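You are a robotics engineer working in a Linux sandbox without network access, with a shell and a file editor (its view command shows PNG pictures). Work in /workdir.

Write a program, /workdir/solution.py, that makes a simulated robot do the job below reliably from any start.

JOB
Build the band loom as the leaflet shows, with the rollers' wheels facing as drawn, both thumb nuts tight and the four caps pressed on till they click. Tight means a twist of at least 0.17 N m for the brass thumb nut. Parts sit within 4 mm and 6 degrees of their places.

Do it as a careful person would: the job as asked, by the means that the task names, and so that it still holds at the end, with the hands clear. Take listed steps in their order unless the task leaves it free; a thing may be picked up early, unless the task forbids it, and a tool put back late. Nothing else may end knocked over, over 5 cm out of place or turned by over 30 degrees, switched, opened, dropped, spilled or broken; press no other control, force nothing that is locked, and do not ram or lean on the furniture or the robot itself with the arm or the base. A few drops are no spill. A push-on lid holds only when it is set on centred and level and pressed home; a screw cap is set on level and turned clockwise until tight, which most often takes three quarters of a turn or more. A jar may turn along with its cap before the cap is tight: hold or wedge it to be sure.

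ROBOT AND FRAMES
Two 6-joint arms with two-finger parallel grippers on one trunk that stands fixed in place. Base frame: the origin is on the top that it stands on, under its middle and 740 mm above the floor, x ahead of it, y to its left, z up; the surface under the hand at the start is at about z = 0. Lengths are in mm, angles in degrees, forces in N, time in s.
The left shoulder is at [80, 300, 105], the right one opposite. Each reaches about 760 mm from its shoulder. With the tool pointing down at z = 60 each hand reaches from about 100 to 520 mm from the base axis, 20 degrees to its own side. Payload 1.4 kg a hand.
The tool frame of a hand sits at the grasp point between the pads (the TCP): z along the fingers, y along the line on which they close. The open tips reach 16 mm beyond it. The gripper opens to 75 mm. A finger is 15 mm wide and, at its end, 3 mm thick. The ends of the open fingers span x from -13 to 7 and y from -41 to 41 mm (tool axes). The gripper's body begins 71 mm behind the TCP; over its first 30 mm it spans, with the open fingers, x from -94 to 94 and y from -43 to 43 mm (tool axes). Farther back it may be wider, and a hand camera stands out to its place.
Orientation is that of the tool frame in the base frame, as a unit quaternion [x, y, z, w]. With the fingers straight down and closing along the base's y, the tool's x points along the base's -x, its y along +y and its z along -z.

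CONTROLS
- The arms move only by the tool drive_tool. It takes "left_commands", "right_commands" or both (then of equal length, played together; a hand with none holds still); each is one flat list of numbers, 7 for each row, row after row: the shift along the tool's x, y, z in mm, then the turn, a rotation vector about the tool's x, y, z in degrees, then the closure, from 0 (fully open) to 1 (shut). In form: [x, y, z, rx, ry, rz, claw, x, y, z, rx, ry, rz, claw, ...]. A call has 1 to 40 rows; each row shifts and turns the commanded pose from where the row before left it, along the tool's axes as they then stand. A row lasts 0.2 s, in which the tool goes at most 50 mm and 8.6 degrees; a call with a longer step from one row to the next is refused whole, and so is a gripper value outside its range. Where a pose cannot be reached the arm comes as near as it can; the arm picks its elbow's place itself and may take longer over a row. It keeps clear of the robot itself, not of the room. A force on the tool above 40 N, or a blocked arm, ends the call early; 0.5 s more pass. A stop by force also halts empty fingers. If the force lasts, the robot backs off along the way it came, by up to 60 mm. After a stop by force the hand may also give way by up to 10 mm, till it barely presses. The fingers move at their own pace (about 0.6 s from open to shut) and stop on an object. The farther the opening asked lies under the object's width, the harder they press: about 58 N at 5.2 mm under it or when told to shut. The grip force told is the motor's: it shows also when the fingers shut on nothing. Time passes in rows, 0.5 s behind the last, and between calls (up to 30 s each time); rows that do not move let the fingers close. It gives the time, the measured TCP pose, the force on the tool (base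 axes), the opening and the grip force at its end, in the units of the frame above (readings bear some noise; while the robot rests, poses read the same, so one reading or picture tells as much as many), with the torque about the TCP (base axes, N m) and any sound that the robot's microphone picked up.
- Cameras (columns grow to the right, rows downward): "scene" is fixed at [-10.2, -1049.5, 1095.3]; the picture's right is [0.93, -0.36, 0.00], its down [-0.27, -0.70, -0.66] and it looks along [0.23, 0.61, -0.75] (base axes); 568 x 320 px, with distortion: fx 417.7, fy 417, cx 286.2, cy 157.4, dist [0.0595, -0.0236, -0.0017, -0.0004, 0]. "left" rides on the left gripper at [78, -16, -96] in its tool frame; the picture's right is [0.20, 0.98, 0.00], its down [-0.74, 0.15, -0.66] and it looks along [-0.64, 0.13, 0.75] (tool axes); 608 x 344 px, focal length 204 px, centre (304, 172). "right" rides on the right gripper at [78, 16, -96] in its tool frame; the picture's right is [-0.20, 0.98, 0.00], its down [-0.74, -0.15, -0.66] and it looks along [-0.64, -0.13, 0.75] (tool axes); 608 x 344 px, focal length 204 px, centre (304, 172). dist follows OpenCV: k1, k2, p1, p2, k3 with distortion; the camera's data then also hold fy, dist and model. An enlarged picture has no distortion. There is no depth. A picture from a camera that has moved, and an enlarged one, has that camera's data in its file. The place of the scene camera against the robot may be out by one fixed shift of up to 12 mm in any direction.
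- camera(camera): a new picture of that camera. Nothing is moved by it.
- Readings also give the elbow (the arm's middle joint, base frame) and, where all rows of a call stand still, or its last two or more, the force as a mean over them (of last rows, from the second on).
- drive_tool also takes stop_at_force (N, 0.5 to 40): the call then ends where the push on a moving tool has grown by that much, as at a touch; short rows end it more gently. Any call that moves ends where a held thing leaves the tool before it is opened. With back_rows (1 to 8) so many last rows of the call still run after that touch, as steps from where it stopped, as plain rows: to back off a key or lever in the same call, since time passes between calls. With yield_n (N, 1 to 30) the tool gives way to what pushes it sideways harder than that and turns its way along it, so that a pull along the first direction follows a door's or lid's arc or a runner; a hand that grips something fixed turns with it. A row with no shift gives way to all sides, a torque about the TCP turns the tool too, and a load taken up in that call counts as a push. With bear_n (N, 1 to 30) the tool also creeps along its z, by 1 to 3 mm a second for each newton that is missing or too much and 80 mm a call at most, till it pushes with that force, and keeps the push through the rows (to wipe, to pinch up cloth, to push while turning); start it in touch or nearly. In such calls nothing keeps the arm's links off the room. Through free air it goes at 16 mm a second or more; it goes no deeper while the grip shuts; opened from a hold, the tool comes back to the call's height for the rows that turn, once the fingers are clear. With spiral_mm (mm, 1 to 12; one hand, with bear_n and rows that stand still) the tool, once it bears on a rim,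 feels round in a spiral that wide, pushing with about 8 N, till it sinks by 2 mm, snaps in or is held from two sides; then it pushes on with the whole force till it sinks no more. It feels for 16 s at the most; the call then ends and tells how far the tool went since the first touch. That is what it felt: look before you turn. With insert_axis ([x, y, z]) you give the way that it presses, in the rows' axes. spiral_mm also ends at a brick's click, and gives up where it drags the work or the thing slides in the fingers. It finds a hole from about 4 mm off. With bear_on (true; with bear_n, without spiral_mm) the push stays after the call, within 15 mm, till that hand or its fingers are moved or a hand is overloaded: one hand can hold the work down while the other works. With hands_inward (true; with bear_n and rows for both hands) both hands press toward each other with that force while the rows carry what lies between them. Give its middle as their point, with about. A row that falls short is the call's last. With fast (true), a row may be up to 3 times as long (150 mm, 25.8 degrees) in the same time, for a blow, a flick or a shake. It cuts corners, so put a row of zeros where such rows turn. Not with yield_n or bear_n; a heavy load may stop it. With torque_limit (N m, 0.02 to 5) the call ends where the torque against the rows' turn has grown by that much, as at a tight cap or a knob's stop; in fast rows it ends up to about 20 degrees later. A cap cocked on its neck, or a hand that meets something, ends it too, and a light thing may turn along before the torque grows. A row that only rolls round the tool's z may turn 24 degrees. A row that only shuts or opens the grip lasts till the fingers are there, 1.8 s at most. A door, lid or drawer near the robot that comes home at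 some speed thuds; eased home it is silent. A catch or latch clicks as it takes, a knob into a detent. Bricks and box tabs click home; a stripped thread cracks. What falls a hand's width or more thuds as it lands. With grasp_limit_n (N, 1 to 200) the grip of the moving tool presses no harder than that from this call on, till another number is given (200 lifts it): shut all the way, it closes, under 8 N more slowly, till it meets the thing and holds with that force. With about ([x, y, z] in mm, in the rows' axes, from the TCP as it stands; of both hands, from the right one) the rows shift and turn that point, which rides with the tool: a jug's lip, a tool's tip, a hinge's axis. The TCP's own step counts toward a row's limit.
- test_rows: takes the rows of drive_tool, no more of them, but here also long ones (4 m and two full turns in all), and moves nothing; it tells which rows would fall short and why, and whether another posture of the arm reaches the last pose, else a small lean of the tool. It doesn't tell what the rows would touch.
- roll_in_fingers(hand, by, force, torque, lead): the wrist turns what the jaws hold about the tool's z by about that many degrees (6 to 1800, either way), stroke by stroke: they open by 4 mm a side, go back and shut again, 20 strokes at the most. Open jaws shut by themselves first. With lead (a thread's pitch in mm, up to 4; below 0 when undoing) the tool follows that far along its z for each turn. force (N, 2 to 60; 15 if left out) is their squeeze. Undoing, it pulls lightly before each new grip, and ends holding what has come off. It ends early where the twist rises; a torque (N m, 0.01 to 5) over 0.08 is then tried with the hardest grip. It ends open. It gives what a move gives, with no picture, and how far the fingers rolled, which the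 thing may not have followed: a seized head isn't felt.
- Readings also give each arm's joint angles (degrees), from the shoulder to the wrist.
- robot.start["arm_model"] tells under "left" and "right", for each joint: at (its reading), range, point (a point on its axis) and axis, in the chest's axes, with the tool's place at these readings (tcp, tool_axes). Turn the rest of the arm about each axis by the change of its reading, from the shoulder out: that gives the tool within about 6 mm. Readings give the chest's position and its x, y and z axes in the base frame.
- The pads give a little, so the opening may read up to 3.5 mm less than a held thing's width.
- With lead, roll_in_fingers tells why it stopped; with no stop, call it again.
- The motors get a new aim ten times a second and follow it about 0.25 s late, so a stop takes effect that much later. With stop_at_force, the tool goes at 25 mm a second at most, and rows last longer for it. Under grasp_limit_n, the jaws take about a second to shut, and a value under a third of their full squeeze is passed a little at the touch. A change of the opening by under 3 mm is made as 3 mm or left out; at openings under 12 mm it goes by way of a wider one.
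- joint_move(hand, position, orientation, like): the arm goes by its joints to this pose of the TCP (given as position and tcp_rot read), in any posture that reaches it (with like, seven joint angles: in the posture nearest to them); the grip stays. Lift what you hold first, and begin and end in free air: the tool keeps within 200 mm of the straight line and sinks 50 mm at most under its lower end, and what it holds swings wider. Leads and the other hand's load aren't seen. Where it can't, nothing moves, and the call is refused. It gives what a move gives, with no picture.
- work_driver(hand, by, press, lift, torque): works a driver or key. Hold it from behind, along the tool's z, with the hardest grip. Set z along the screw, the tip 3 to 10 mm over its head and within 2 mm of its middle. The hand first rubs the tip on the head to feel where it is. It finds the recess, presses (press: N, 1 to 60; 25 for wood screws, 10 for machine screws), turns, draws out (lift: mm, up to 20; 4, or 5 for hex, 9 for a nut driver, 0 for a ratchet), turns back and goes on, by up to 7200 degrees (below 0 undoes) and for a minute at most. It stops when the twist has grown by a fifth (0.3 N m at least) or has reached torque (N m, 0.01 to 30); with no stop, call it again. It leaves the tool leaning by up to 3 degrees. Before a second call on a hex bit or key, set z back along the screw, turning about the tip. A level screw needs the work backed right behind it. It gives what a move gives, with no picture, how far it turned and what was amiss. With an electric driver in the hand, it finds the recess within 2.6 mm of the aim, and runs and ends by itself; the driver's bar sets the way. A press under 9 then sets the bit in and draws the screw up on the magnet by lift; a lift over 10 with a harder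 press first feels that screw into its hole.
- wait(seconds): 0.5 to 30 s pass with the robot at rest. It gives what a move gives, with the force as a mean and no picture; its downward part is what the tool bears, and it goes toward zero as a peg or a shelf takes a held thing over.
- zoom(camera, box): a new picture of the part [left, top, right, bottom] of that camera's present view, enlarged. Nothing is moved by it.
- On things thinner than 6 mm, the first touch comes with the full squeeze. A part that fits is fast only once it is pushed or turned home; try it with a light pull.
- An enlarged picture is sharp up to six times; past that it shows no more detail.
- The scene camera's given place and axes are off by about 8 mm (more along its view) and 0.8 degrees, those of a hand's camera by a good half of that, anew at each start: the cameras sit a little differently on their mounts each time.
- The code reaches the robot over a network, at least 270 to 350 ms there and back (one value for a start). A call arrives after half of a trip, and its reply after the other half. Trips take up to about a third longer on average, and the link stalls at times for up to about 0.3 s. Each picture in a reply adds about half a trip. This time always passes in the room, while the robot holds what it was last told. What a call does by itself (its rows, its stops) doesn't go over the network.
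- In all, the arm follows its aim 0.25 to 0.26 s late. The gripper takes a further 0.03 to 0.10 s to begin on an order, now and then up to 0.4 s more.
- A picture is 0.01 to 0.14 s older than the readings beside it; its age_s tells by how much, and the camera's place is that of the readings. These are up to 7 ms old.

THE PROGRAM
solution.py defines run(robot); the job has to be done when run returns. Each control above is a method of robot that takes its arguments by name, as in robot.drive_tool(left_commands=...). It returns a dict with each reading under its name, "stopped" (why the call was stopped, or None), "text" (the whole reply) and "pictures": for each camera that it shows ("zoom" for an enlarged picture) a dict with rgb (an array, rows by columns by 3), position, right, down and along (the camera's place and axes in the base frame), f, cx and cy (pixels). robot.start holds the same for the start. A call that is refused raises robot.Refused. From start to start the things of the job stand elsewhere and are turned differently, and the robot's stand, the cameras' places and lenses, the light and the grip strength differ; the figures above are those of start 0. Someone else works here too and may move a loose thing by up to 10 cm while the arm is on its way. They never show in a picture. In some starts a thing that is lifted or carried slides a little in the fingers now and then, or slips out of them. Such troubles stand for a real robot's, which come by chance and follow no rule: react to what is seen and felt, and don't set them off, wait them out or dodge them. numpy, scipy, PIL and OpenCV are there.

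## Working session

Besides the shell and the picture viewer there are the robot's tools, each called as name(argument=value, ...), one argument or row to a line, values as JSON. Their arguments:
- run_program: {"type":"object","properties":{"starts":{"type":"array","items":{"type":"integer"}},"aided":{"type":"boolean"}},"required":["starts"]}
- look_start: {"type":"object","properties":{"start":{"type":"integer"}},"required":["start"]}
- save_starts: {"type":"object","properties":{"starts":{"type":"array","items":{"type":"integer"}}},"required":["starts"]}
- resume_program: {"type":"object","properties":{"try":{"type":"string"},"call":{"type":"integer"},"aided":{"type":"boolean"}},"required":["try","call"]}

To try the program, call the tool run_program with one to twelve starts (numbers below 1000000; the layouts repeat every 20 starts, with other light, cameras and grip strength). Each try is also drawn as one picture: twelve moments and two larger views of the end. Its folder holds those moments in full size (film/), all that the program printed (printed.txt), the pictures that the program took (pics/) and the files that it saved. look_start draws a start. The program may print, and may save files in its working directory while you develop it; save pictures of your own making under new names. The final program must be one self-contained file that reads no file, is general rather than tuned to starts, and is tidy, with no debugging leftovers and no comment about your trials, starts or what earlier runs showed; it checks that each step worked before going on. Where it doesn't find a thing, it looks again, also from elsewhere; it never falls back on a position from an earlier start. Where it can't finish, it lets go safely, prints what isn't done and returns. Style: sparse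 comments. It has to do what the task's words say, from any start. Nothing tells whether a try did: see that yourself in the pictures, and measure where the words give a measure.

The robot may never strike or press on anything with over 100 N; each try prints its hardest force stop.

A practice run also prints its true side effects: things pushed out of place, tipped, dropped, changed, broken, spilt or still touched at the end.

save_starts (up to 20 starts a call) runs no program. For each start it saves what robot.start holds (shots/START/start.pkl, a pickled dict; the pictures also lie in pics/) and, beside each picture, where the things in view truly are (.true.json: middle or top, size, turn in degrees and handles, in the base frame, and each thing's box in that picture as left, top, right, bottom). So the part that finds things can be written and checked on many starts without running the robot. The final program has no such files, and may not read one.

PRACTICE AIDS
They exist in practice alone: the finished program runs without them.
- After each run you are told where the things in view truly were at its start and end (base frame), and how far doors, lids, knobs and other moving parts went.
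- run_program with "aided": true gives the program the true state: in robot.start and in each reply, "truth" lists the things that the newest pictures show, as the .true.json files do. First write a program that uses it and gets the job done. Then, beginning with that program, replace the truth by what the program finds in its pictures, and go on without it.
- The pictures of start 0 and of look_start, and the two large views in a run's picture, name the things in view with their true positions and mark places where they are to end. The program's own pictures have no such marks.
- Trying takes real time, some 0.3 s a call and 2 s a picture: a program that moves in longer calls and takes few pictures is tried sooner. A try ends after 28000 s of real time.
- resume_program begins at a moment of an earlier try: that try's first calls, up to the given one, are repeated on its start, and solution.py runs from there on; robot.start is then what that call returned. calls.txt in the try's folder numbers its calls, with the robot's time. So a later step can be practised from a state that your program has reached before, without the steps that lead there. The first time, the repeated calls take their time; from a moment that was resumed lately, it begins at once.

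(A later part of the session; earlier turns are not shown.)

```bash
cd /workdir && cat src/e_find.py src/f_shop.py
```

```text
class Kind:
    """A sort of thing: its shape, its colour, which of its solids bear that, and how it may rest."""

    def __init__(self, name, shape, tone, rests=(), painted=slice(None), twins=(), plain=1.0):
        self.name, self.shape, self.tone, self.plain = name, shape, tone, plain
        self.painted, self.twins = shape.solids[painted], [np.eye(4)] + [pose(R=R) for R in twins]
        self.yaws = np.arange(0, 360, 12) if len(twins) > 3 and not rests else np.arange(0, 180, 90 if len(twins) > 3 else 12)
        self.mark = np.concatenate([corners for _, corners in self.painted]).mean(0)
        self.rests = [pose(-Z * (shape.corners() @ R[2]).min(), R) for R in (np.eye(3), *rests)]

    def top(self, T):
        corners = apply(T, self.shape.corners())
        return corners[corners[:, 2] > T[2, 3]]

    def foot(self, T):
        corners = apply(T, self.shape.corners())
        return corners[corners[:, 2] < corners[:, 2].min() + 6]


HALF_TURNS = [rot(axis, 180) for axis in (Z, X, Y)]
ROUND = {name: [rot(axis, a) for a in range(15, 360, 15)] for name, axis in (("y", Y), ("z", Z))}
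BLUE, WOOD = ((-0.55, -0.08), (0.03, 0.5), (-1.6, 0.2)), ((0.09, 0.34), (-0.62, -0.19), (-1.1, 0.6))
BASE = base_shape()
RACK = Kind("rack", tray_shape(170), BLUE, painted=slice(1))
BOARD = Kind("board", tray_shape(160), BLUE, painted=slice(1))
BAR = Kind("bar", bar_shape(), ((0.11, 0.38), (-0.33, 0.0), (-1.5, -0.25)), [rot(Y, 90)], twins=HALF_TURNS)
NUT = Kind("nut", nut_shape(), ((0.06, 0.4), (-2.5, -0.62), (-1.3, 0.7)), [rot(X, 180)], twins=ROUND["z"])
POST = Kind("post", post_shape(), WOOD, [rot(X, 90)], twins=HALF_TURNS[:1], plain=0.0)
GREEN = Kind("green roller", roller_shape(False), ((-1.5, -0.28), (-1.1, -0.2), (-2, 0.5)), (), slice(1), ROUND["y"])
RED = Kind("red roller", roller_shape(True), ((0.55, 2.5), (-0.45, 0.3), (-1.5, 0.7)), (), slice(1), ROUND["y"], 0.5)
CAP = Kind("cap", cap_shape(), ((-0.2, 0.2), (-0.4, 0.2), (-5, -0.65)),
           [rot(X, 90), rot(X, 180), rot(Y, 90)], twins=HALF_TURNS[:1])
COMB = Kind("comb", comb_shape(), ((-0.1, 0.11), (-0.22, 0.08), (-0.6, 1)), [rot(Y, 90)], twins=HALF_TURNS[:1], plain=0.0)
PACK = Kind("card pack", pack_shape(), ((0.3, 0.8), (-1.4, -0.42), (-1, 0.7)), [rot(X, 90)], twins=HALF_TURNS[:1])


def colour_match(view, kind, T, covers=()):
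    """How well the kind's colour fills its outline at T (camera frame) and stops there; and the share in sight."""
    picture = view.pictures[0]
    toned, free = view.toned(picture, kind.tone), ~view.blind(picture)
    eye, mark = view.camera[:3, 3], apply(view.camera @ T, kind.mark)
    for shape, place in covers:
        nearer = [(planes, corners) for planes, corners in shape.solids if apply(place, corners)[:, 2].max() > mark[2]
                  and norm(apply(place, corners.mean(0)) - eye) < norm(mark - eye)]
        free &= view.outline(picture, nearer, inv(view.camera) @ place) == 0
    inside = view.outline(picture, kind.painted, T)
    size = int(np.clip(2.0 * picture.f / max(T[2, 3], 50), 1, 8))
    core = cv2.erode(inside, np.ones((size + 1,) * 2)) > 0
    ring = cv2.dilate(inside, np.ones((6 * size + 1,) * 2)) > cv2.dilate(inside, np.ones((2 * size + 1,) * 2))
    if (core & free).sum() < 12 or not (ring & free).any():
        return 0.0, 0.0
    whole = cv2.contourArea(cv2.convexHull(picture.project(apply(T, np.concatenate([c for _, c in kind.painted]))).astype("f")))
    return toned[core & free].mean() - kind.plain * toned[ring & free].mean(), min(1, (free & (inside > 0)).sum() / whole)


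def resting_spread(T, shift, turn, lift=2.0, tip=1.0):
    """How far off the pose of a thing that lies on something level may be."""
    return adjoint(pose(R=T[:3, :3].T)) @ np.diag([shift, shift, lift, tip, tip, turn])


def fit_lying(view, kind, T, shift, turn, covers):
    """Fits a part that lies at about T; a small one may lean steeply on something."""
    def fit_from(T, lift, tip):
        return Fit(view.pictures, kind.shape, inv(view.camera) @ T, resting_spread(T, shift, turn, lift, tip), view.hidden(covers))

    level = fit_from(T, 2, 1)
    steep = [pose(T[:3, 3] + 2 * Z, rot((*axis, 0), 25) @ T[:3, :3]) for axis in circle(1, 6) if kind in (NUT, CAP) and level.score < 0.9]
    leaning = max((fit_from(guess, 3, 6) for guess in (T, *steep)), key=lambda fit: fit.score)
    return leaning if leaning.score > level.score + 0.08 else level


def spots(view, kind, height):
    """Places at this height where the picture shows a patch of the kind's colour and about its size."""
    picture, camera = view.pictures[-1], view.camera
    mask = (view.toned(picture, kind.tone) & ~view.blind(picture)).astype(np.uint8)
    mask = cv2.morphologyEx(cv2.morphologyEx(mask, cv2.MORPH_CLOSE, np.ones((3, 3))), cv2.MORPH_OPEN, np.ones((2, 2)))
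    _, _, stats, middles = cv2.connectedComponentsWithStats(mask)
    sizes = np.sort(np.ptp(np.concatenate([corners for _, corners in kind.painted]), axis=0))
    for area, ray in zip(stats[1:, 4], picture.rays(middles[1:]) @ camera[:3, :3].T if len(stats) > 1 else ()):
        if ray[2] < -0.4 * norm(ray):
            depth = (height - camera[2, 3]) / ray[2]
            area *= (depth / picture.f) ** 2 / norm(ray)
            if 0.35 * sizes[0] * sizes[2] < area < 2.6 * sizes[1] * sizes[2] and depth * norm(ray) < 520:
                yield camera[:3, 3] + depth * ray


def match(view, kind, rest, place, reach, covers, yaws):
    """The best fit of a thing that rests so, with its mark near this place: (score, pose)."""
    picture, camera, best = view.pictures[-1], view.camera, (0.0, None)
    centred = shifted(rest, -apply(rest, kind.mark) * (1, 1, 0))
    slack = 2 if reach < 30 else 3
    step = slack * norm(place - camera[:3, 3]) / picture.f
    places = grid(place[0] + np.array([-reach, reach]), place[1] + np.array([-reach, reach]), step, place[2])
    for _, spot, yaw in peaks(picture.sweep(camera, kind.shape, centred, places, yaws, slack, view.blind(picture)), 2 * step, 2):
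        T = flat(*spot, yaw) @ centred
        fit = Fit(view.pictures, kind.shape, inv(camera) @ T, resting_spread(T, step, 0.5 * (yaws[1] - yaws[0])), view.hidden(covers))
        colour, share = colour_match(view, kind, fit.pose, covers)
        best = max(best, (fit.score * colour * min(1, share / 0.7), camera @ fit.pose), key=lambda v: v[0])
    return best


def colour_votes(views, tone, points):
    """For each point, how many views show it with this colour, and how many show it at all."""
    yes, all_ = np.zeros(len(points)), np.zeros(len(points))
    for view in views:
        picture, P = view.pictures[-1], apply(inv(view.camera), points)
        u, v = np.clip(np.rint(picture.project(P)), 0, picture.size - 1).astype(int).T
        seen = ~view.blind(picture)[v, u] & (P[:, 2] > 30) & (view.camera[2, 3] - points[:, 2] > 0.4 * norm(P))
        yes += seen & view.toned(picture, tone)[v, u]
        all_ += seen
    return yes, all_


def find_trays(views):
    """The poses, up to a half turn, of the two largest blue rectangles of a tray's size."""
    xs, ys = np.arange(0, 750, 4.0), np.arange(-800, 650, 4.0)
    cells = block(xs, ys, (TRAY_FLOOR,))
    yes, all_ = colour_votes(views, BLUE, cells)
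    blue = (np.minimum(3 * yes, all_) / (all_ + 0.2) - 0.15 * (all_ > 0)).reshape(len(xs), -1).astype("f")
    patch, found = grid((-180, 180), (-180, 180), 4), []
    for yaw in range(0, 180, 2):
        edge = (abs(patch @ rot(Z, yaw))[:, :2] - (78.5, 141)).max(1)
        kernel = np.where(edge < 0, 1 + 2 * (edge > -12), -3 * (edge < 16)).reshape(91, 91) / (edge < 0).sum()
        score = cv2.filter2D(blue, -1, kernel, borderType=cv2.BORDER_CONSTANT)
        top = np.flatnonzero((score == cv2.dilate(score, np.ones((31, 31)))) & (score > 0.3))
        found += [(score.flat[k], cells[k] * (1, 1, 0), yaw) for k in top]
    log("trays", [(round(float(s), 2), p[:2], y) for s, p, y in peaks(found, 150, 3)])
    return [flat(*place, yaw) for _, place, yaw in peaks(found, 150, 2)]


def fit_in_views(views, shape, T, shift, turn):
    """Corrects the place of a large thing that stands on the table: (score, pose)."""
    steps, weights = [], []
    for view in views:
        fit = Fit(view.pictures, shape, inv(view.camera) @ T, resting_spread(T, shift, turn, 2, 0.5), view.hidden())
        if fit.count > 80 and norm(fit.pose[:3, 3]) < 450:
            steps.append((*untwist(inv(T) @ view.camera @ fit.pose)[[0, 1, 5]], fit.score))
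            weights.append(fit.count * fit.score ** 6)
    if not sum(weights):
        return 0.0, T
    x, y, yaw, score = np.average(steps, 0, weights)
    return score, T @ flat(x, y, 0, yaw)
PARKED = np.array([-45, -18, 98, 72, 90, 0.0])
TABLE = grid((90, 610), (-660, 290), 25, 10)


MAST, RAILS, CRADLES = mast_shape(), rails_shape(), cradles_shape()
RACK_LAYOUT = [(POST, pose((x, y, 54))) for x, y in RACK_POSTS] + [(PACK, pose((-35, 61, 37))), (COMB, pose((49, 71, 47)))]
STOCK = {BAR: 1, NUT: 2, POST: 4, GREEN: 1, RED: 1, CAP: 4, COMB: 1, PACK: 1}


def wall_shape(x, y, lean):
    """Leaflets that lean back from this line."""
    return Shape().solid([(x + lean * z + back, side, z) for back in (0, 400) for side in y for z in (0, 330)])


class Part:
    """A loose part; goal is its place in the base's frame once it has been built in."""

    def __init__(self, kind, T):
        self.kind, self.pose, self.goal, self.lost, self.tried = kind, T, None, False, []


class Workshop:
    """The two arms and what is known of the table."""

    def __init__(self, robot):
        self.hands = self.left, self.right = Hand(robot, "left"), Hand(robot, "right")
        self.random = np.random.default_rng(1)
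        self.calibration = self.rack = self.board = None
        self.mast, self.room, self.parts, self.views = np.eye(4), np.zeros((0, 3)), [], []
        self.unknown = [wall_shape(420, (-900, 900), 0.3), Shape().solid(block((100, 700), (-900, 900), (0, 125))),
                        Shape().solid(block((100, 700), (330, 900), (0, 170)))]
        self.outlooks = {hand: self.sample_outlooks(hand) for hand in self.hands}

    @property
    def base(self):
        return self.calibration.base

    def sample_outlooks(self, hand):
        """High places for the hand to look from, with the camera's pose at each."""
        found = []
        for q in self.random.uniform((-65, -25, 40, 25, 45, -105), (70, 50, 140, 85, 135, 105), (16000, 6)):
            T = hand.chain.fk(q)
            if 170 < T[2, 3] < 270 and 130 < T[0, 3] < 450 and T[2, 2] < -0.68 and (T @ hand.mount)[2, 2] < -0.6:
                found.append((q, T))
        return found

    def place_of(self, part):
        return part.pose if part.goal is None else self.base @ part.goal

    def built(self):
        return [part for part in self.parts if part.goal is not None]

    def things(self, *but):
        """Shapes and poses of all that is known to lie on the table."""
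        things = [(BASE, self.base)] if self.calibration and BASE not in but else []
        for T, shapes in ((self.rack, (RACK.shape, RAILS)), (self.board, (BOARD.shape, CRADLES))):
            things += [(shape, T) for shape in shapes if T is not None]
        return things + [(p.kind.shape, self.place_of(p)) for p in self.parts if p not in (*but, self.left.load, self.right.load) and not p.lost]

    def fence(self):
        """Leaflets and other kits stand all round the loom's things, so only the room where these have lain counts as free."""
        corners = self.room = np.concatenate([apply(T, shape.corners()) for shape, T in self.things()] + [self.room])
        corners = np.r_[corners, corners[:8] + 40 * X]
        right, left = corners[:, 1].min(), corners[:, 1].max()
        self.unknown = [Shape().solid(block((100, 700), (left + near, 1000), (0, high))) for near, high in ((15, 50), (150, 170))]
        self.unknown.append(Shape().solid([(x, right - 45 - 0.6 * z - back, z) for x, back, z in block((400, 800), (0, 400), (0, 330))]))
        for y in np.arange(-900, 900, 100):
            near = abs(corners[:, 1] - np.clip(y + 50, right, left)) < 170
            self.unknown.append(wall_shape(corners[near, 0].max(initial=420) + 8, (y, y + 100), 0.62))

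    def obstacles(self, hand, but=None, parked=False, coming=()):
        other = self.hands[hand is self.left]
        q = PARKED if parked else other.q
        joints, arm, cube = apply(other.arm.foot, other.chain.frames(q)[0]), Shape(), block(*[(-50, 50)] * 3)
        for a, b in zip(joints[:4], joints[1:5]):
            arm.solid(np.r_[a + cube, b + cube])
        arm.solid(apply(other.arm.tool(q), gripper_points(75)))
        return Obstacles(self.things(but) + [(MAST, self.mast), *coming] + [(shape, np.eye(4)) for shape in (arm, *self.unknown)])

    def travel(self, hand, q, opening=None):
        points = gripper_points(round(max(hand.opening, opening or 0)))
        if hand.load:
            corners = apply(hand.in_tool, hand.load.kind.shape.corners())
            points = np.r_[points, corners, corners - hand.slide() * hand.tool[2, :3]]
        hand.sync()
        hand.follow(self.obstacles(hand).route(hand, hand.q, q, points)[1:], opening=opening)

    def park(self, hand):
        if abs(hand.q - PARKED).max() > 3:
            self.travel(hand, PARKED)

    def seen(self, camera, points, reach):
        """Which points a camera at this pose sees steeply from above, clear of the fingers."""
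        P = apply(inv(camera), points)
        u, v = (P[:, :2] / np.maximum(P[:, 2:], 1) * FOCAL).T
        free = (abs(u) < 285) & (abs(v) < 155) & ((v < -45) | (abs(u) > 175 + 0.5 * v))
        return free & (norm(P) < reach) & (camera[2, 3] - points[:, 2] > 0.6 * norm(P))

    def go_look(self, hand, merit, count=1):
        """Goes to the outlook of the highest merit that can be reached."""
        obstacles, cameras = self.obstacles(hand), [hand.arm.foot @ T @ hand.mount for _, T in self.outlooks[hand]]
        ranks = [merit(q, camera) - 0.0005 * abs(q - hand.q).max() for (q, _), camera in zip(self.outlooks[hand], cameras)]
        for k in np.argsort(ranks)[::-1]:
            q = self.outlooks[hand][k][0]
            if ranks[k] <= 0:
                break
            if obstacles.clearance(hand, q, gripper_points(75)) > 20:
                try:
                    self.travel(hand, q, None if hand.load else 75)
                except Trouble:
                    continue
                del self.outlooks[hand][k]
                return True
        return False

    def go_see(self, hand, points, *but):
        """Goes to the nearest outlook with a clear sight of these points."""
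        things, middle = Obstacles(self.things(*but)), points.mean(0)
        self.go_look(hand, lambda q, camera: self.seen(camera, points, 420).all()
                     and (1.1 - things.cover(camera, points)) * 100 / norm(camera[:3, 3] - middle))

    def fit_base(self, view, T, shift, turn, tip=0.5):
        """Fits the base, with the posts that stand in it, starting from the pose T."""
        hand, loom, covers = view.hand, Shape(rounding=0.2).add(BASE, np.eye(4)), self.things(BASE, *self.built())
        for part in self.built():
            if part.kind is POST:
                loom.add(part.kind.shape, part.goal)
            else:
                covers.append((part.kind.shape, T @ part.goal))
        if hand.load:
            covers.append((hand.load.kind.shape, hand.tool @ hand.in_tool))
        return Fit(view.pictures, loom, inv(view.camera) @ T, np.diag([shift, shift, 6 * tip, tip, tip, turn]), view.hidden(covers))

    def find_base(self, hand):
        """Looks from one place after another till the base is found."""
        area, places = grid((200, 440), (-330, 120), 30, DECK), grid((150, 500), (-340, 130), 8)
        for _ in range(6):
            self.go_look(hand, lambda q, camera: self.seen(camera, area, 430).mean())
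            view = hand.look()
            picture, camera, tip = view.pictures[0], view.camera, 0.7 if self.calibration else 2.5
            found = picture.sweep(camera, BASE, np.eye(4), places, np.arange(0, 360, 4), 4, view.blind(picture))
            fits = [self.fit_base(view, flat(*place, yaw + turn), 9, 3, tip) for _, place, yaw in peaks(found, 14, 5) for turn in (0, 180)]
            best = max(fits, key=lambda fit: fit.score * (fit.count > 200))
            best = self.fit_base(view, camera @ best.pose, 4, 1, 0.8)
            log("base", hand.name, round(best.score, 2), best.count, [round(f.score, 2) for f in fits])
            if best.score > 0.78 and best.count > 200:
                T = camera @ best.pose
                T = flat(*T[:2, 3], 0, yaw_of(T))
                if self.calibration:
                    self.calibration.base = T
                else:
                    self.calibration = Calibration([h.arm for h in self.hands], T)
                    self.calibration.add(hand.arm, view.q, view.way, hand.mount @ best.pose, best.cov)
                return
        raise BaseMoved("the loom's base was not found")

    def sight_base(self, view):
        """Gives the base's pose as this view shows it, and follows the base, which slides easily."""
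        for shift, turn, least in ((4, 1.2, 0.8), (14, 5, 0.8), (2, 0.6, 0.62)):
            fit = self.fit_base(view, self.base, shift, turn)
            log("sight", view.hand.name, round(fit.score, 2), fit.count, untwist(inv(self.base) @ view.camera @ fit.pose), show=(view, fit))
            if fit.score > least and fit.count > 60:
                seen = view.camera @ fit.pose
                self.calibration.base = flat(*seen[:2, 3], 0, yaw_of(seen))
                return seen
        raise BaseMoved("the base is not where it was")

    def calibrate(self, hand):
        """Looks at the base from where its seen place is least certain, till it is certain."""
        outline = apply(self.base, grid((-170, 170), (-60, 60), 30, DECK))
        views = []

        def merit(q, camera):
            share = self.seen(camera, outline, 380).mean()
            return share and share > 0.5 and share * np.trace(self.calibration.doubt(hand.arm, q, 0)[:3, :3]) ** 0.5

        while len(views) < 12 and sum(v[0] is hand.arm for v in self.calibration.views) < 7:
            if not self.go_look(hand, merit):
                break
            view = hand.look()
            spread = np.linalg.cholesky(self.calibration.doubt(hand.arm, view.q, view.way) + np.diag([1, 1, 1, .1, .1, .1]))
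            fit = Fit(view.pictures, BASE, inv(view.camera) @ self.base, 1.3 * spread, view.hidden())
            log("calib", hand.name, round(fit.score, 2), fit.count, untwist(inv(self.base) @ view.camera @ fit.pose))
            if fit.score > 0.7 and fit.count > 140:
                self.calibration.add(hand.arm, view.q, view.way, hand.mount @ fit.pose, fit.cov)
            views.append(view)
        return views

    def survey(self, hand, cells, limit=6):
        """Looks till these cells of the table have been seen."""
        views = []
        while len(cells) and len(views) < limit:
            if not self.go_look(hand, lambda q, camera: self.seen(camera, cells, 440).sum() / 100):
                break
            views.append(hand.look())
            cells = cells[~self.seen(views[-1].camera, cells, 460)]
        return views, cells

    def balance(self, hand, views):
        """Sets a camera's white from the base's wood and the brightness of its pictures."""
        wood, colours = apply(self.base, np.r_[grid((-35, 55), (20, 55), 10, DECK), grid((90, 160), (-25, 25), 10, DECK)]), []
        for view in views:
            picture, P = view.pictures[-1], apply(inv(view.camera), wood)
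            pixels = picture.project(P)
            colours += list(picture.sample(pixels[None])[0][picture.inside(pixels) & ~view.hidden()(P)])
        level = 0.95 * np.median([np.percentile(view.pictures[-1].rgb[..., 1], 85) for view in views])
        hand.white = (level * np.median([c / max(c[1], 1) for c in colours], axis=0) / (1.15, 1, 0.75)).astype("f")

    def place_trays(self):
        """Tells the rack, with its upright parts, from the rollers' board."""
        trays, loaded = find_trays(self.views), Shape(rounding=0.2).add(RACK.shape, np.eye(4)).add(RAILS, np.eye(4))
        for kind, T in RACK_LAYOUT:
            loaded.add(kind.shape, T)
        loaded.edges = loaded.edges[::2]
        near = [[view for view in self.views if norm((view.camera - T)[:2, 3]) < 420] for T in trays]
        fits = []
        for (k, T), turn in itertools.product(enumerate(trays), (0, 180)):
            score, T = fit_in_views(near[k], loaded, T @ flat(0, 0, 0, turn), 6, 2)
            yes, all_ = colour_votes(near[k], PACK.tone, apply(T @ dict(RACK_LAYOUT)[PACK], block((-15, 0, 15), (0,), (10, 25))))
            fits.append((score + 0.3 * yes.sum() / (1 + all_.sum()), T, k))
        log("racks", [round(fit[0], 2) for fit in fits])
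        score, rack, k = max(fits, key=lambda fit: fit[0], default=(0, None, 0))
        if score < 0.65 or len(trays) < 2:
            return False
        self.rack, self.board = rack, fit_in_views(near[1 - k], BOARD.shape, trays[1 - k], 6, 2)[1]
        self.parts = [Part(kind, rack @ T) for kind, T in RACK_LAYOUT]
        return True

    def floor(self, places):
        """The height of the table, tray or base under these places."""
        levels = ((self.base, (172, 66), DECK), (self.rack, (85, 145), TRAY_FLOOR), (self.board, (80, 145), TRAY_FLOOR))
        return np.max([height * (abs(apply(inv(T), places)[..., :2]) < size).all(-1) for T, size, height in levels], axis=0)

    def detect(self, kind, views, rests):
        """Poses at which these views show parts of this kind that are not known yet, the surest first."""
        found, known = [], [self.place_of(p)[:3, 3] for p in self.parts if p.kind is kind and not p.lost]
        limit = apply(self.rack, block((-85, 85), (-145, 145), (0,)))[:, 1].max() + 15
        for view, rest in itertools.product(views, rests):
            height = apply(rest, kind.mark)[2]
            for spot in spots(view, kind, height + 4):
                floor = self.floor(spot) + (4.3 if kind in (GREEN, RED) and self.floor(spot) == TRAY_FLOOR else 0)
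                eye = view.camera[:3, 3]
                spot = eye + (spot - eye) * (floor + height - eye[2]) / (spot[2] - eye[2])
                if not (40 < spot[0] < 720 and -800 < spot[1] < limit) or sum(norm(spot - f[2]) < 12 for f in found) > 3:
                    continue
                score, T = match(view, kind, rest, spot * (1, 1, 0) + Z * floor, 7, (), kind.yaws)
                score -= 0.08 * (rest is not kind.rests[0])
                if score > 0.3 and all(norm(T[:3, 3] - other) > 18 for other in known):
                    found.append((score, T[:3, 3], spot, T))
        merged = []
        for _, place, _, T in peaks(found, 20, 12):
            scores = sorted([f[0] for f in found if norm(f[1] - place) < 14] + [0.3, 0.3])[::-1]
            merged.append((0.6 * scores[0] + 0.25 * scores[1] + 0.15 * scores[2], place, T))
        log("detect", kind.name, [(round(float(s), 2), p.round()) for s, p, _ in peaks(merged, 20, 6)])
        return [T for score, _, T in peaks(merged, 20, 12) if score > 0.45]

    def comb_through(self, kind, views, centre, radius):
        """Tries every place round a centre that shows the kind's colour; this also finds what leans or lies against its like."""
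        places, found = grid(centre[0] + radius * np.array([-1, 1]), centre[1] + radius * np.array([-1, 1]), 4), []
        places[:, 2] = self.floor(places)
        for other in self.parts:
            places = places[norm((places - self.place_of(other)[:3, 3])[:, :2]) > 20 * (other.kind is kind and not other.lost)]
        for view, rest in itertools.product(views, kind.rests):
            picture, mark = view.pictures[-1], apply(rest, kind.mark)
            here, centred = places[colour_votes([view], kind.tone, places + mark * Z)[0] > 0], shifted(rest, -mark * (1, 1, 0))
            hits = picture.sweep(view.camera, kind.shape, centred, here, kind.yaws, 2, view.blind(picture)) if len(here) else []
            for _, spot, yaw in peaks(hits, 15, 3):
                T = flat(*spot, yaw) @ centred
                fit = Fit(view.pictures, kind.shape, inv(view.camera) @ T, resting_spread(T, 4, 6, 4, 7), view.hidden(self.things()))
                colour, share = colour_match(view, kind, fit.pose, self.things())
                found.append((fit.score * colour * min(1, share / 0.6, fit.count / 30), view.camera @ fit.pose))
        log("comb", kind.name, [(round(float(s), 2), T[:3, 3].round(), round(tilt_of(T))) for s, T in sorted(found, key=lambda v: -v[0])[:4]])
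        return [T for score, T in sorted(found, key=lambda v: -v[0]) if score > (0.5 if kind.plain else 0.75)]

    def inspect(self, hand, kind, T):
        """Takes a close look at a part found at about T, to tell how it rests."""
        self.go_see(hand, kind.top(T))
        view, place = hand.look(apply(T, 1.6 * kind.shape.corners())), apply(T, kind.mark) * (1, 1, 0)
        found = [match(view, kind, rest, place + self.floor(place) * Z, 6, self.things(), kind.yaws) for rest in kind.rests]
        log("inspect", [round(float(score), 2) for score, _ in found])
        score, best = max(found, key=lambda v: v[0] + 0.05 * (v is found[0]))
        return best if score > 0.55 else T

    def take_stock(self):
        for kind, count in STOCK.items():
            count -= sum(part.kind is kind for part in self.parts)
            if count > 0:
                self.parts += [Part(kind, T) for T in self.detect(kind, self.views, kind.rests[:1])[:count]]
        return len(self.parts) == sum(STOCK.values())

    def place_mast(self):
        """Finds the robot's trunk among the places that the arms measure."""
        fits = [(Fit(view.pictures, MAST, inv(view.camera), np.diag([14, 14, 2, 0.3, 0.3, 0.01]), view.hidden()), view) for view in self.views]
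        fit, view = max(fits, key=lambda v: v[0].count * (v[0].score > 0.9))
        if fit.score > 0.9 and fit.count > 16:
            self.mast = flat(*(view.camera @ fit.pose)[:2, 3], 0, 0)

    def look_round(self, hand, views):
        """Looks at what these views have left unseen of the hand's side of the table."""
        cells = TABLE[(TABLE[:, 1] + 40) * hand.side > -30]
        for view in views:
            cells = cells[~self.seen(view.camera, cells, 440)]
        self.views += views + self.survey(hand, cells)[0]
        self.park(hand)

    def start_up(self):
        for hand in self.hands:
            self.park(hand)
            for _ in range(4):
                if hand.fit_mount():
                    break
                self.go_look(hand, lambda q, camera: 1 + self.random.random())
            self.park(hand)
        self.find_base(self.right)
        for hand in (self.right, self.left):
            views = self.calibrate(hand)
            self.balance(hand, views)
            self.look_round(hand, views)
        for _ in range(2):
            if (self.rack is not None or self.place_trays()) and self.take_stock():
                break
            for hand in self.hands:
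                self.look_round(hand, [])
        if self.rack is None and not self.place_trays():
            raise Trouble("the parts rack and board were not found")
        self.take_stock()
        self.face_board()
        self.place_mast()
        self.fence()
        for kind, count in STOCK.items():
            for _ in range(count - sum(part.kind is kind for part in self.parts)):
                self.parts.append(Part(kind, self.board))
                self.parts[-1].lost = True

    def face_board(self):
        """Turns the board's pose so that its cradles lie at the rollers' end."""
        rollers = [apply(inv(self.board), part.pose[:3, 3])[1] for part in self.parts if part.kind in (GREEN, RED)]
        self.board = self.board @ flat(0, 0, 0, 180 * (sum(rollers) > 0))
```

```bash
cd /workdir && cp -r src /workdir/dev/src_034 && cat tools/sub.py dev/t47.py && cat dev/rt.py | head -80
```

```text
def sub(f,a,b):
    f='/workdir/src/'+f if '/' not in f else f
    s=open(f).read(); assert s.count(a)==1,(f,a,s.count(a)); open(f,'w').write(s.replace(a,b))
def between(f,a,b,new):
    f='/workdir/src/'+f; s=open(f).read(); i=s.index(a); j=s.index(b,i) if b else len(s); open(f,'w').write(s[:i]+new+s[j:])
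exec(open('/workdir/dev/replay.py').read())
np.set_printoptions(precision=2,suppress=True,linewidth=220)
for kind in sys.argv[1:]:
  data=pickle.load(open('/tmp/%s.pkl'%kind,'rb')); shape={'bar':BAR,'green':GREEN,'red':RED,'cap':CAP}[kind].shape
  for rule in ('score',0.01,0.04):
    res=[]
    for run,tilt,G,mount,vs,sc in data:
      rng=np.random.default_rng(1)
      for slide in (0,3,6):
        T=mount@G@pose(slide*Z); T=twist(rng.normal(size=6)*(1,0.2,1,0,1,0))@T
        for pics,grip in vs:
            hidden=lambda P: grip.hides(mount[:3,3],apply(mount,P),1.5)
            def ff(T,s): return Fit(pics,shape,inv(mount)@T,adjoint(inv(T))@np.diag([2.5*s,.5,2.5*s,.7,3*s,.7]),hidden)
            f=ff(T,0.6)
            if rule=='score': o=ff(T,2.5); f=o if o.score>f.score+0.03+3/max(f.count,15) else f
            else:
                o=max([ff(T,2.5)]+[ff(T@pose(-d*Z),0.8) for d in (4,8)],key=lambda f:f.quality)
                f=o if o.quality>f.quality+rule and o.count>max(15,0.7*f.count) else f
            T=mount@f.pose
        res.append((inv(G)@f.pose)[:3,3])
    v=np.array(res); e=v-np.median(v,0); print(kind,rule,np.median(v,0),np.std(v,0),'>1.5:',(norm(e[:,:2])>1.5).reshape(-1,3).mean(0).round(2).tolist(),'z>2.5',(abs(e[:,2])>2.5).reshape(-1,3).mean(0).round(2).tolist(),flush=True)
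# runtime helpers for dev solutions
import sys,os,glob,pickle,time,types,copyreg; sys.path.insert(0,'/workdir/dev')
import devlog, numpy as np, cv2
np.set_printoptions(precision=2,suppress=True,linewidth=170)
def source(names=None):
    return '\n\n'.join(open(f).read() for f in sorted(glob.glob('/workdir/src/*.py')) if names is None or os.path.basename(f)[0] in names)
_log=[None,0,None]
def log(*a,show=None):
    if _log[0] is None: _log[0]=open('log.txt','w')
    n=_log[2].n if _log[2] else 0
    if a[0]=='checkpoint' and len(a)>2: return checkpoint(a[1],'c%d'%n,steps=a[2])
    if a[0]=='TROUBLE': print(n,a[1])
    print(n,*[round(float(v),2) if isinstance(v,(float,np.floating)) else v for v in a],file=_log[0],flush=True)
    if show:
        view,fit=show; os.makedirs('fits',exist_ok=True); name='fits/%04d.jpg'%n
        if _log[1] is None or _log[1]==0 or _log[1][0] is not view: _log[1]=(view,[np.ascontiguousarray(p.rgb[:,:,::-1]).astype('u1') for p in view.pictures],0)
        for p,im in zip(view.pictures,_log[1][1]):
            e=fit.shape.seen_from(inv(fit.pose)[:3,3]); P=apply(fit.pose,e[:,0]); ok=P[:,2]>10
            if fit.hidden and len(P): ok&=~fit.hidden(P)
            for u,v in p.project(P[ok]):
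                if abs(u)<1e4 and abs(v)<1e4: cv2.circle(im,(int(round(u*16)),int(round(v*16))),13,(255,0,0) if len(fit.shape.edges)>=len(BASE.edges) else (0,0,255),-1,cv2.LINE_AA,4)
        cv2.imwrite(name,np.hstack([cv2.resize(i,(608,344)) for i in _log[1][1]]),[1,92])
built=types.ModuleType('built'); sys.modules['built']=built; built.log=log
exec(compile(source(),'built','exec'),built.__dict__)
globals().update({k:v for k,v in built.__dict__.items() if not k.startswith('__')})
def _kind(name): return {k.name:k for k in STOCK}[name]
_kind.__module__='built'; _kind.__qualname__='_kind'; built._kind=_kind
copyreg.pickle(Kind,lambda k:(_kind,(k.name,)))
def wrap_robot(robot,first=0):
    _log[2]=devlog.Logged(robot,first); return _log[2]
def checkpoint(job,name,**extra):
    r=job.left.robot; views=job.views; job.views=[]
    for h in job.hands: h.robot=None
    pickle.dump((r.n,job,extra),open(name+'.pkl','wb'))
    for h in job.hands: h.robot=r
    job.views=views
def restore(robot,path):
    n,job,extra=pickle.load(open('/workdir/runs/'+path+'.pkl','rb')); r=wrap_robot(robot,n)
    for h in job.hands: h.robot=r
    patch(job); job.steps=extra['steps']
    return r,job,extra
def off(hand,T): return untwist(inv(T@hand.in_tool)@hand.tool@hand.in_tool)
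def spiral(hand,n=15,mm=3):
    try: hand.send([hand.cmd]*3,bear_n=n,spiral_mm=mm,insert_axis=(hand.tool[:3,:3].T@-Z).round(4).tolist())
    except Stopped as e: log('stopped',e)
    log('  text',[l for l in hand.text.split('\n') if not l.startswith(('left','right_','right j','chest'))])
    hand.synced=False
def wiggle(hand,T,depth,radius,rows=16,per=8,yaw=0):
    cmds=[hand.arm.angles(shifted(T,np.r_[radius*min(1,(k+1)/4,(rows-1-k)/4)*circle(1,per)[k%per],-depth])@pose(R=rot(T[2,:3],yaw*np.sin(k*1.3)*(k<rows-2)))) for k in range(rows)]
    hand.send(hand.rows([hand.cmd,cmds[0]],12)+cmds[1:])

def go(robot): built.run(wrap_robot(robot))
def go_on(robot,path,trouble=False):
    robot,w,e=restore(robot,path)
    try:
        if trouble: w.step=[s for s in e['steps'] if not s.done][0]; w.recover(Trouble(''))
        w.build()
    except Trouble as t: print('Stopped',t)
    w.finish()

def patch(w):
    if not hasattr(w,'room'): w.room=np.zeros((0,3))
    if not hasattr(w,'latest'): w.latest=None
    for p in w.parts:
        if not hasattr(p,'tried'): p.tried=[]
    return w
```

```bash
cd /workdir && cat tools/l.sh; grep -nE "TROUBLE|plan nut|part nut|comb|inspect|detect nut|shut|settled|DONE" runs/034_start4/log.txt | head -70 | cut -c1-190; cat dev/why.py | head -40
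```

```text
#!/bin/bash
# l.sh RUN FROM TO [exclude-regex]
awk -v a=$2 -v b=$3 '$1>=a && $1<=b' /workdir/runs/$1/log.txt | grep -v -E "^[0-9]+ (${4:-xxx})" | tr -s ' '
15:78 detect nut [(0.59, array([ 360., -543.,    5.])), (0.53, array([ 229., -369.,    5.]))]
22:91 settled (np.float64(0.7853694798915424), np.float64(0.2832695126454166))
23:92 shut 20.9 [ 0.41  0.32  0.66 -0.07 -0.2  -0.  ]
46:117 DONE bar
47:170 plan nut [ 229. -369.    5.] ('right', 'final', -12.7, 24, 25)
48:176 part nut 0.99 67 0.98 [ -1.36   0.35   0.36 -28.85  -3.21   0.17]
49:176 TROUBLE the nut lies otherwise than planned
50:227 plan nut [ 229. -370.    5.] ('right', array([150.,   0.]), -16.8, 5, 25)
51:232 part nut 0.99 69 0.98 [ 0.54 -0.48  0.14 -0.32  1.33 -1.9 ]
52:236 part nut 1.0 68 0.98 [ 0.14 -0.05  0.33 -0.34  0.48 -0.38]
53:242 settled (np.float64(4.8837805233452505), np.float64(1.07413103605039))
54:242 TROUBLE the fingers can't get round the nut
55:291 plan nut [ 229. -370.    6.] ('right', array([150.,   0.]), -17.5, 21, 25)
56:296 part nut 0.95 44 0.92 [-1.55 -0.93 -0.48 -3.85 15.07 10.64]
57:296 TROUBLE the nut lies otherwise than planned
58:316 plan nut [ 230. -371.    6.] ('right', array([150.,   0.]), -19.2, 27, 25)
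59:321 part nut 0.95 42 0.97 [-0.62  0.16 -1.66 -0.24 -0.63  0.77]
60:325 part nut 0.92 39 0.98 [-0.01 -0.65 -0.2   0.03 -0.22  0.12]
61:331 settled (np.float64(6.672264061436101), np.float64(0.77556580778879))
62:331 TROUBLE the fingers can't get round the nut
63:347 plan nut [ 231. -372.    5.] None
64:347 plan nut [ 360. -543.    5.] ('right', 'final', 5.0, 0, 25)
65:351 part nut 0.99 69 0.99 [-2.27 -1.07  0.42  0.21  0.21 -0.01]
66:355 part nut 0.99 70 0.99 [ 0.73 -0.6  -0.04  0.19  0.18 -0.  ]
67:361 settled (np.float64(0.9344481765904433), np.float64(0.1779446189374172))
68:362 shut 23.7 [ 0.12 -1.   -0.2  -0.04 -0.09 -0.16]
130:507 DONE nut
131:516 plan nut [ 231. -372.    5.] None
132:516 TROUBLE no nut is within reach
133:532 detect nut [(0.5, array([ 229., -370.,    6.]))]
134:536 inspect [0.52, 0.53]
135:584 plan nut [ 229. -370.    6.] ('right', 'final', -13.0, 0, 25)
136:590 part nut 0.9 52 0.93 [  0.33  -1.31  -0.66 -24.06  -9.58   0.03]
137:590 TROUBLE the nut lies otherwise than planned
138:630 plan nut [ 230. -370.    5.] ('right', 'final', -11.8, 16, 25)
139:636 part nut 0.98 56 0.94 [-1.61  0.11  2.22 -3.48 10.89  7.35]
140:636 TROUBLE the nut lies otherwise than planned
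141:680 plan nut [ 229. -372.    7.] None
142:680 TROUBLE no nut is within reach
143:694 detect nut [(0.57, array([ 228., -369.,    5.]))]
144:698 inspect [0.59, 0.46]
145:761 plan nut [ 230. -372.    7.] ('right', 'final', -11.8, 24, 25)
146:793 part nut 0.98 65 0.99 [ -0.45   2.29  -1.54   1.56 -26.32   0.19]
147:793 TROUBLE the nut lies otherwise than planned
148:840 plan nut [ 229. -370.    5.] ('right', 'final', -10.5, 2, 25)
149:845 part nut 1.0 60 0.99 [-0.18  0.23 -0.61 -0.83 -0.25 -1.26]
150:849 part nut 0.99 68 0.98 [ 0.49 -0.45  0.59 -0.35 -0.25 -0.27]
151:855 settled (np.float64(4.1919848968593065), np.float64(1.0468847024965837))
152:855 TROUBLE the fingers can't get round the nut
153:901 plan nut [ 230. -370.    5.] ('right', 'final', -13.9, 2, 25)
154:908 part nut 1.0 65 0.99 [ 0.37  0.14 -0.32 -0.52 -0.   -0.77]
155:912 part nut 1.0 66 0.98 [-0.02 -0.11  0.13 -0.12 -0.03 -0.09]
156:918 settled (np.float64(3.659526817514947), np.float64(0.8544324853419796))
157:918 TROUBLE the fingers can't get round the nut
158:963 plan nut [ 230. -370.    5.] ('right', 'final', -15.3, 10, 25)
159:968 part nut 1.0 62 0.95 [ 0.   -0.12  0.11 -0.07 -0.09 -0.11]
160:972 part nut 0.97 66 0.98 [-0.15 -0.09  0.2  -0.02 -0.08 -0.02]
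161:978 settled (np.float64(2.767820217084221), np.float64(0.6131284795967308))
162:979 shut 23.7 [ 2.71  5.32 -1.25 -1.67  0.38  0.17]
218:1125 DONE nut
226:1232 settled (np.float64(0.6095593425203532), np.float64(0.11182382836472686))
227:1233 shut 11.3 [ 0.3   0.1   0.45 -0.09  0.02 -0.04]
249:1257 DONE post
253:1269 settled (np.float64(0.6772168318909678), np.float64(0.28161072848527385))
254:1270 shut 11.3 [-0.67  1.56 -0.02 -0.15 -0.1   0.12]
276:1294 DONE post
280:1315 settled (np.float64(0.8469445267339258), np.float64(0.2612463424036924))
281:1316 shut 11.3 [ 1.22  0.27 -0.13  0.03  0.31 -0.28]
308:1344 DONE post
312:1358 settled (np.float64(0.5498585905473244), np.float64(0.21040352234123771))
"""why.py run/cN kind : why grips fail for the first loose part of that kind"""
exec(open('/workdir/dev/t32.py').read().split("if __name__")[0])
import collections
w=scene(sys.argv[1]); step=[s for s in leaflet() if s.kind.name.startswith(sys.argv[2])][0]
for part in [p for p in w.parts if p.kind is step.kind and p.goal is None and (len(sys.argv)<4 or abs(p.pose[0,3]-float(sys.argv[3]))<2)]:
    print(part.pose[:3,3],yaw_of(part.pose),tilt_of(part.pose))
    pl=Planner(w,part,step); T=part.pose; bottom=apply(T,part.kind.shape.corners())[:,2].min()
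    for cost,G,width,askew in [v for k in (0,*SKEWS.get(part.kind,())) for v in tool_poses(part.kind,T,bottom,k)]:
        for hand in w.hands:
            g=Grip(hand,part.kind,G,width,askew); tool=T@g.approach; O=pl.obstacles[hand]; at=hand.arm.angles(tool); m=hand.chain.margin(at)
            if m<0: continue
            up=hand.chain.margin(hand.arm.angles(shifted(tool,24*Z))); bef=hand.arm.angles(hand.leaning(backed(tool,g.stand_off)))
            P=gripper_points(round(g.opening)); tips=P[:,2]>5
            print(' ',hand.name,width,'tilt %.0f'%(180-tilt_of(tool)),at.round(),'m %.0f %.0f %.0f'%(m,up,hand.chain.margin(bef)),'room %.1f %.1f %.1f'%(O.clearance(hand,at,P[~tips]),O.clearance(hand,at,P[tips]),O.clearance(hand,bef,gripper_points(75)) if bef is not None else -9),'%.1f'%pl.ease(g,T@g.approach@inv(G)),g.askew and pl.swings_free(g,T))
```

```bash
cd /workdir && cat tools/fits.py | head -20; python3 tools/fits.py 034_start4 2 176 236 296 793 849 972; cat runs/034_start4/printed.txt | tail -30 | cut -c1-200
```

```text
import sys,glob,cv2,numpy as np
sys.path.insert(0,'/workdir/tools'); from sheet import sheet
run=sorted(glob.glob('/workdir/runs/'+sys.argv[1]+'*'))[0]; wide='w' in sys.argv[2]
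ims=[cv2.imread('%s/fits/%04d.jpg'%(run,int(n))) for n in sys.argv[3:]]
sheet([i if wide else np.ascontiguousarray(i[:,:608]) for i in ims],int(sys.argv[2].strip('w')),'/workdir/view/s.png',1.0,sys.argv[3:])
176 the nut lies otherwise than planned
242 the fingers can't get round the nut
296 the nut lies otherwise than planned
331 the fingers can't get round the nut
516 no nut is within reach
590 the nut lies otherwise than planned
636 the nut lies otherwise than planned
680 no nut is within reach
793 the nut lies otherwise than planned
855 the fingers can't get round the nut
918 the fingers can't get round the nut
The loom is built.
```

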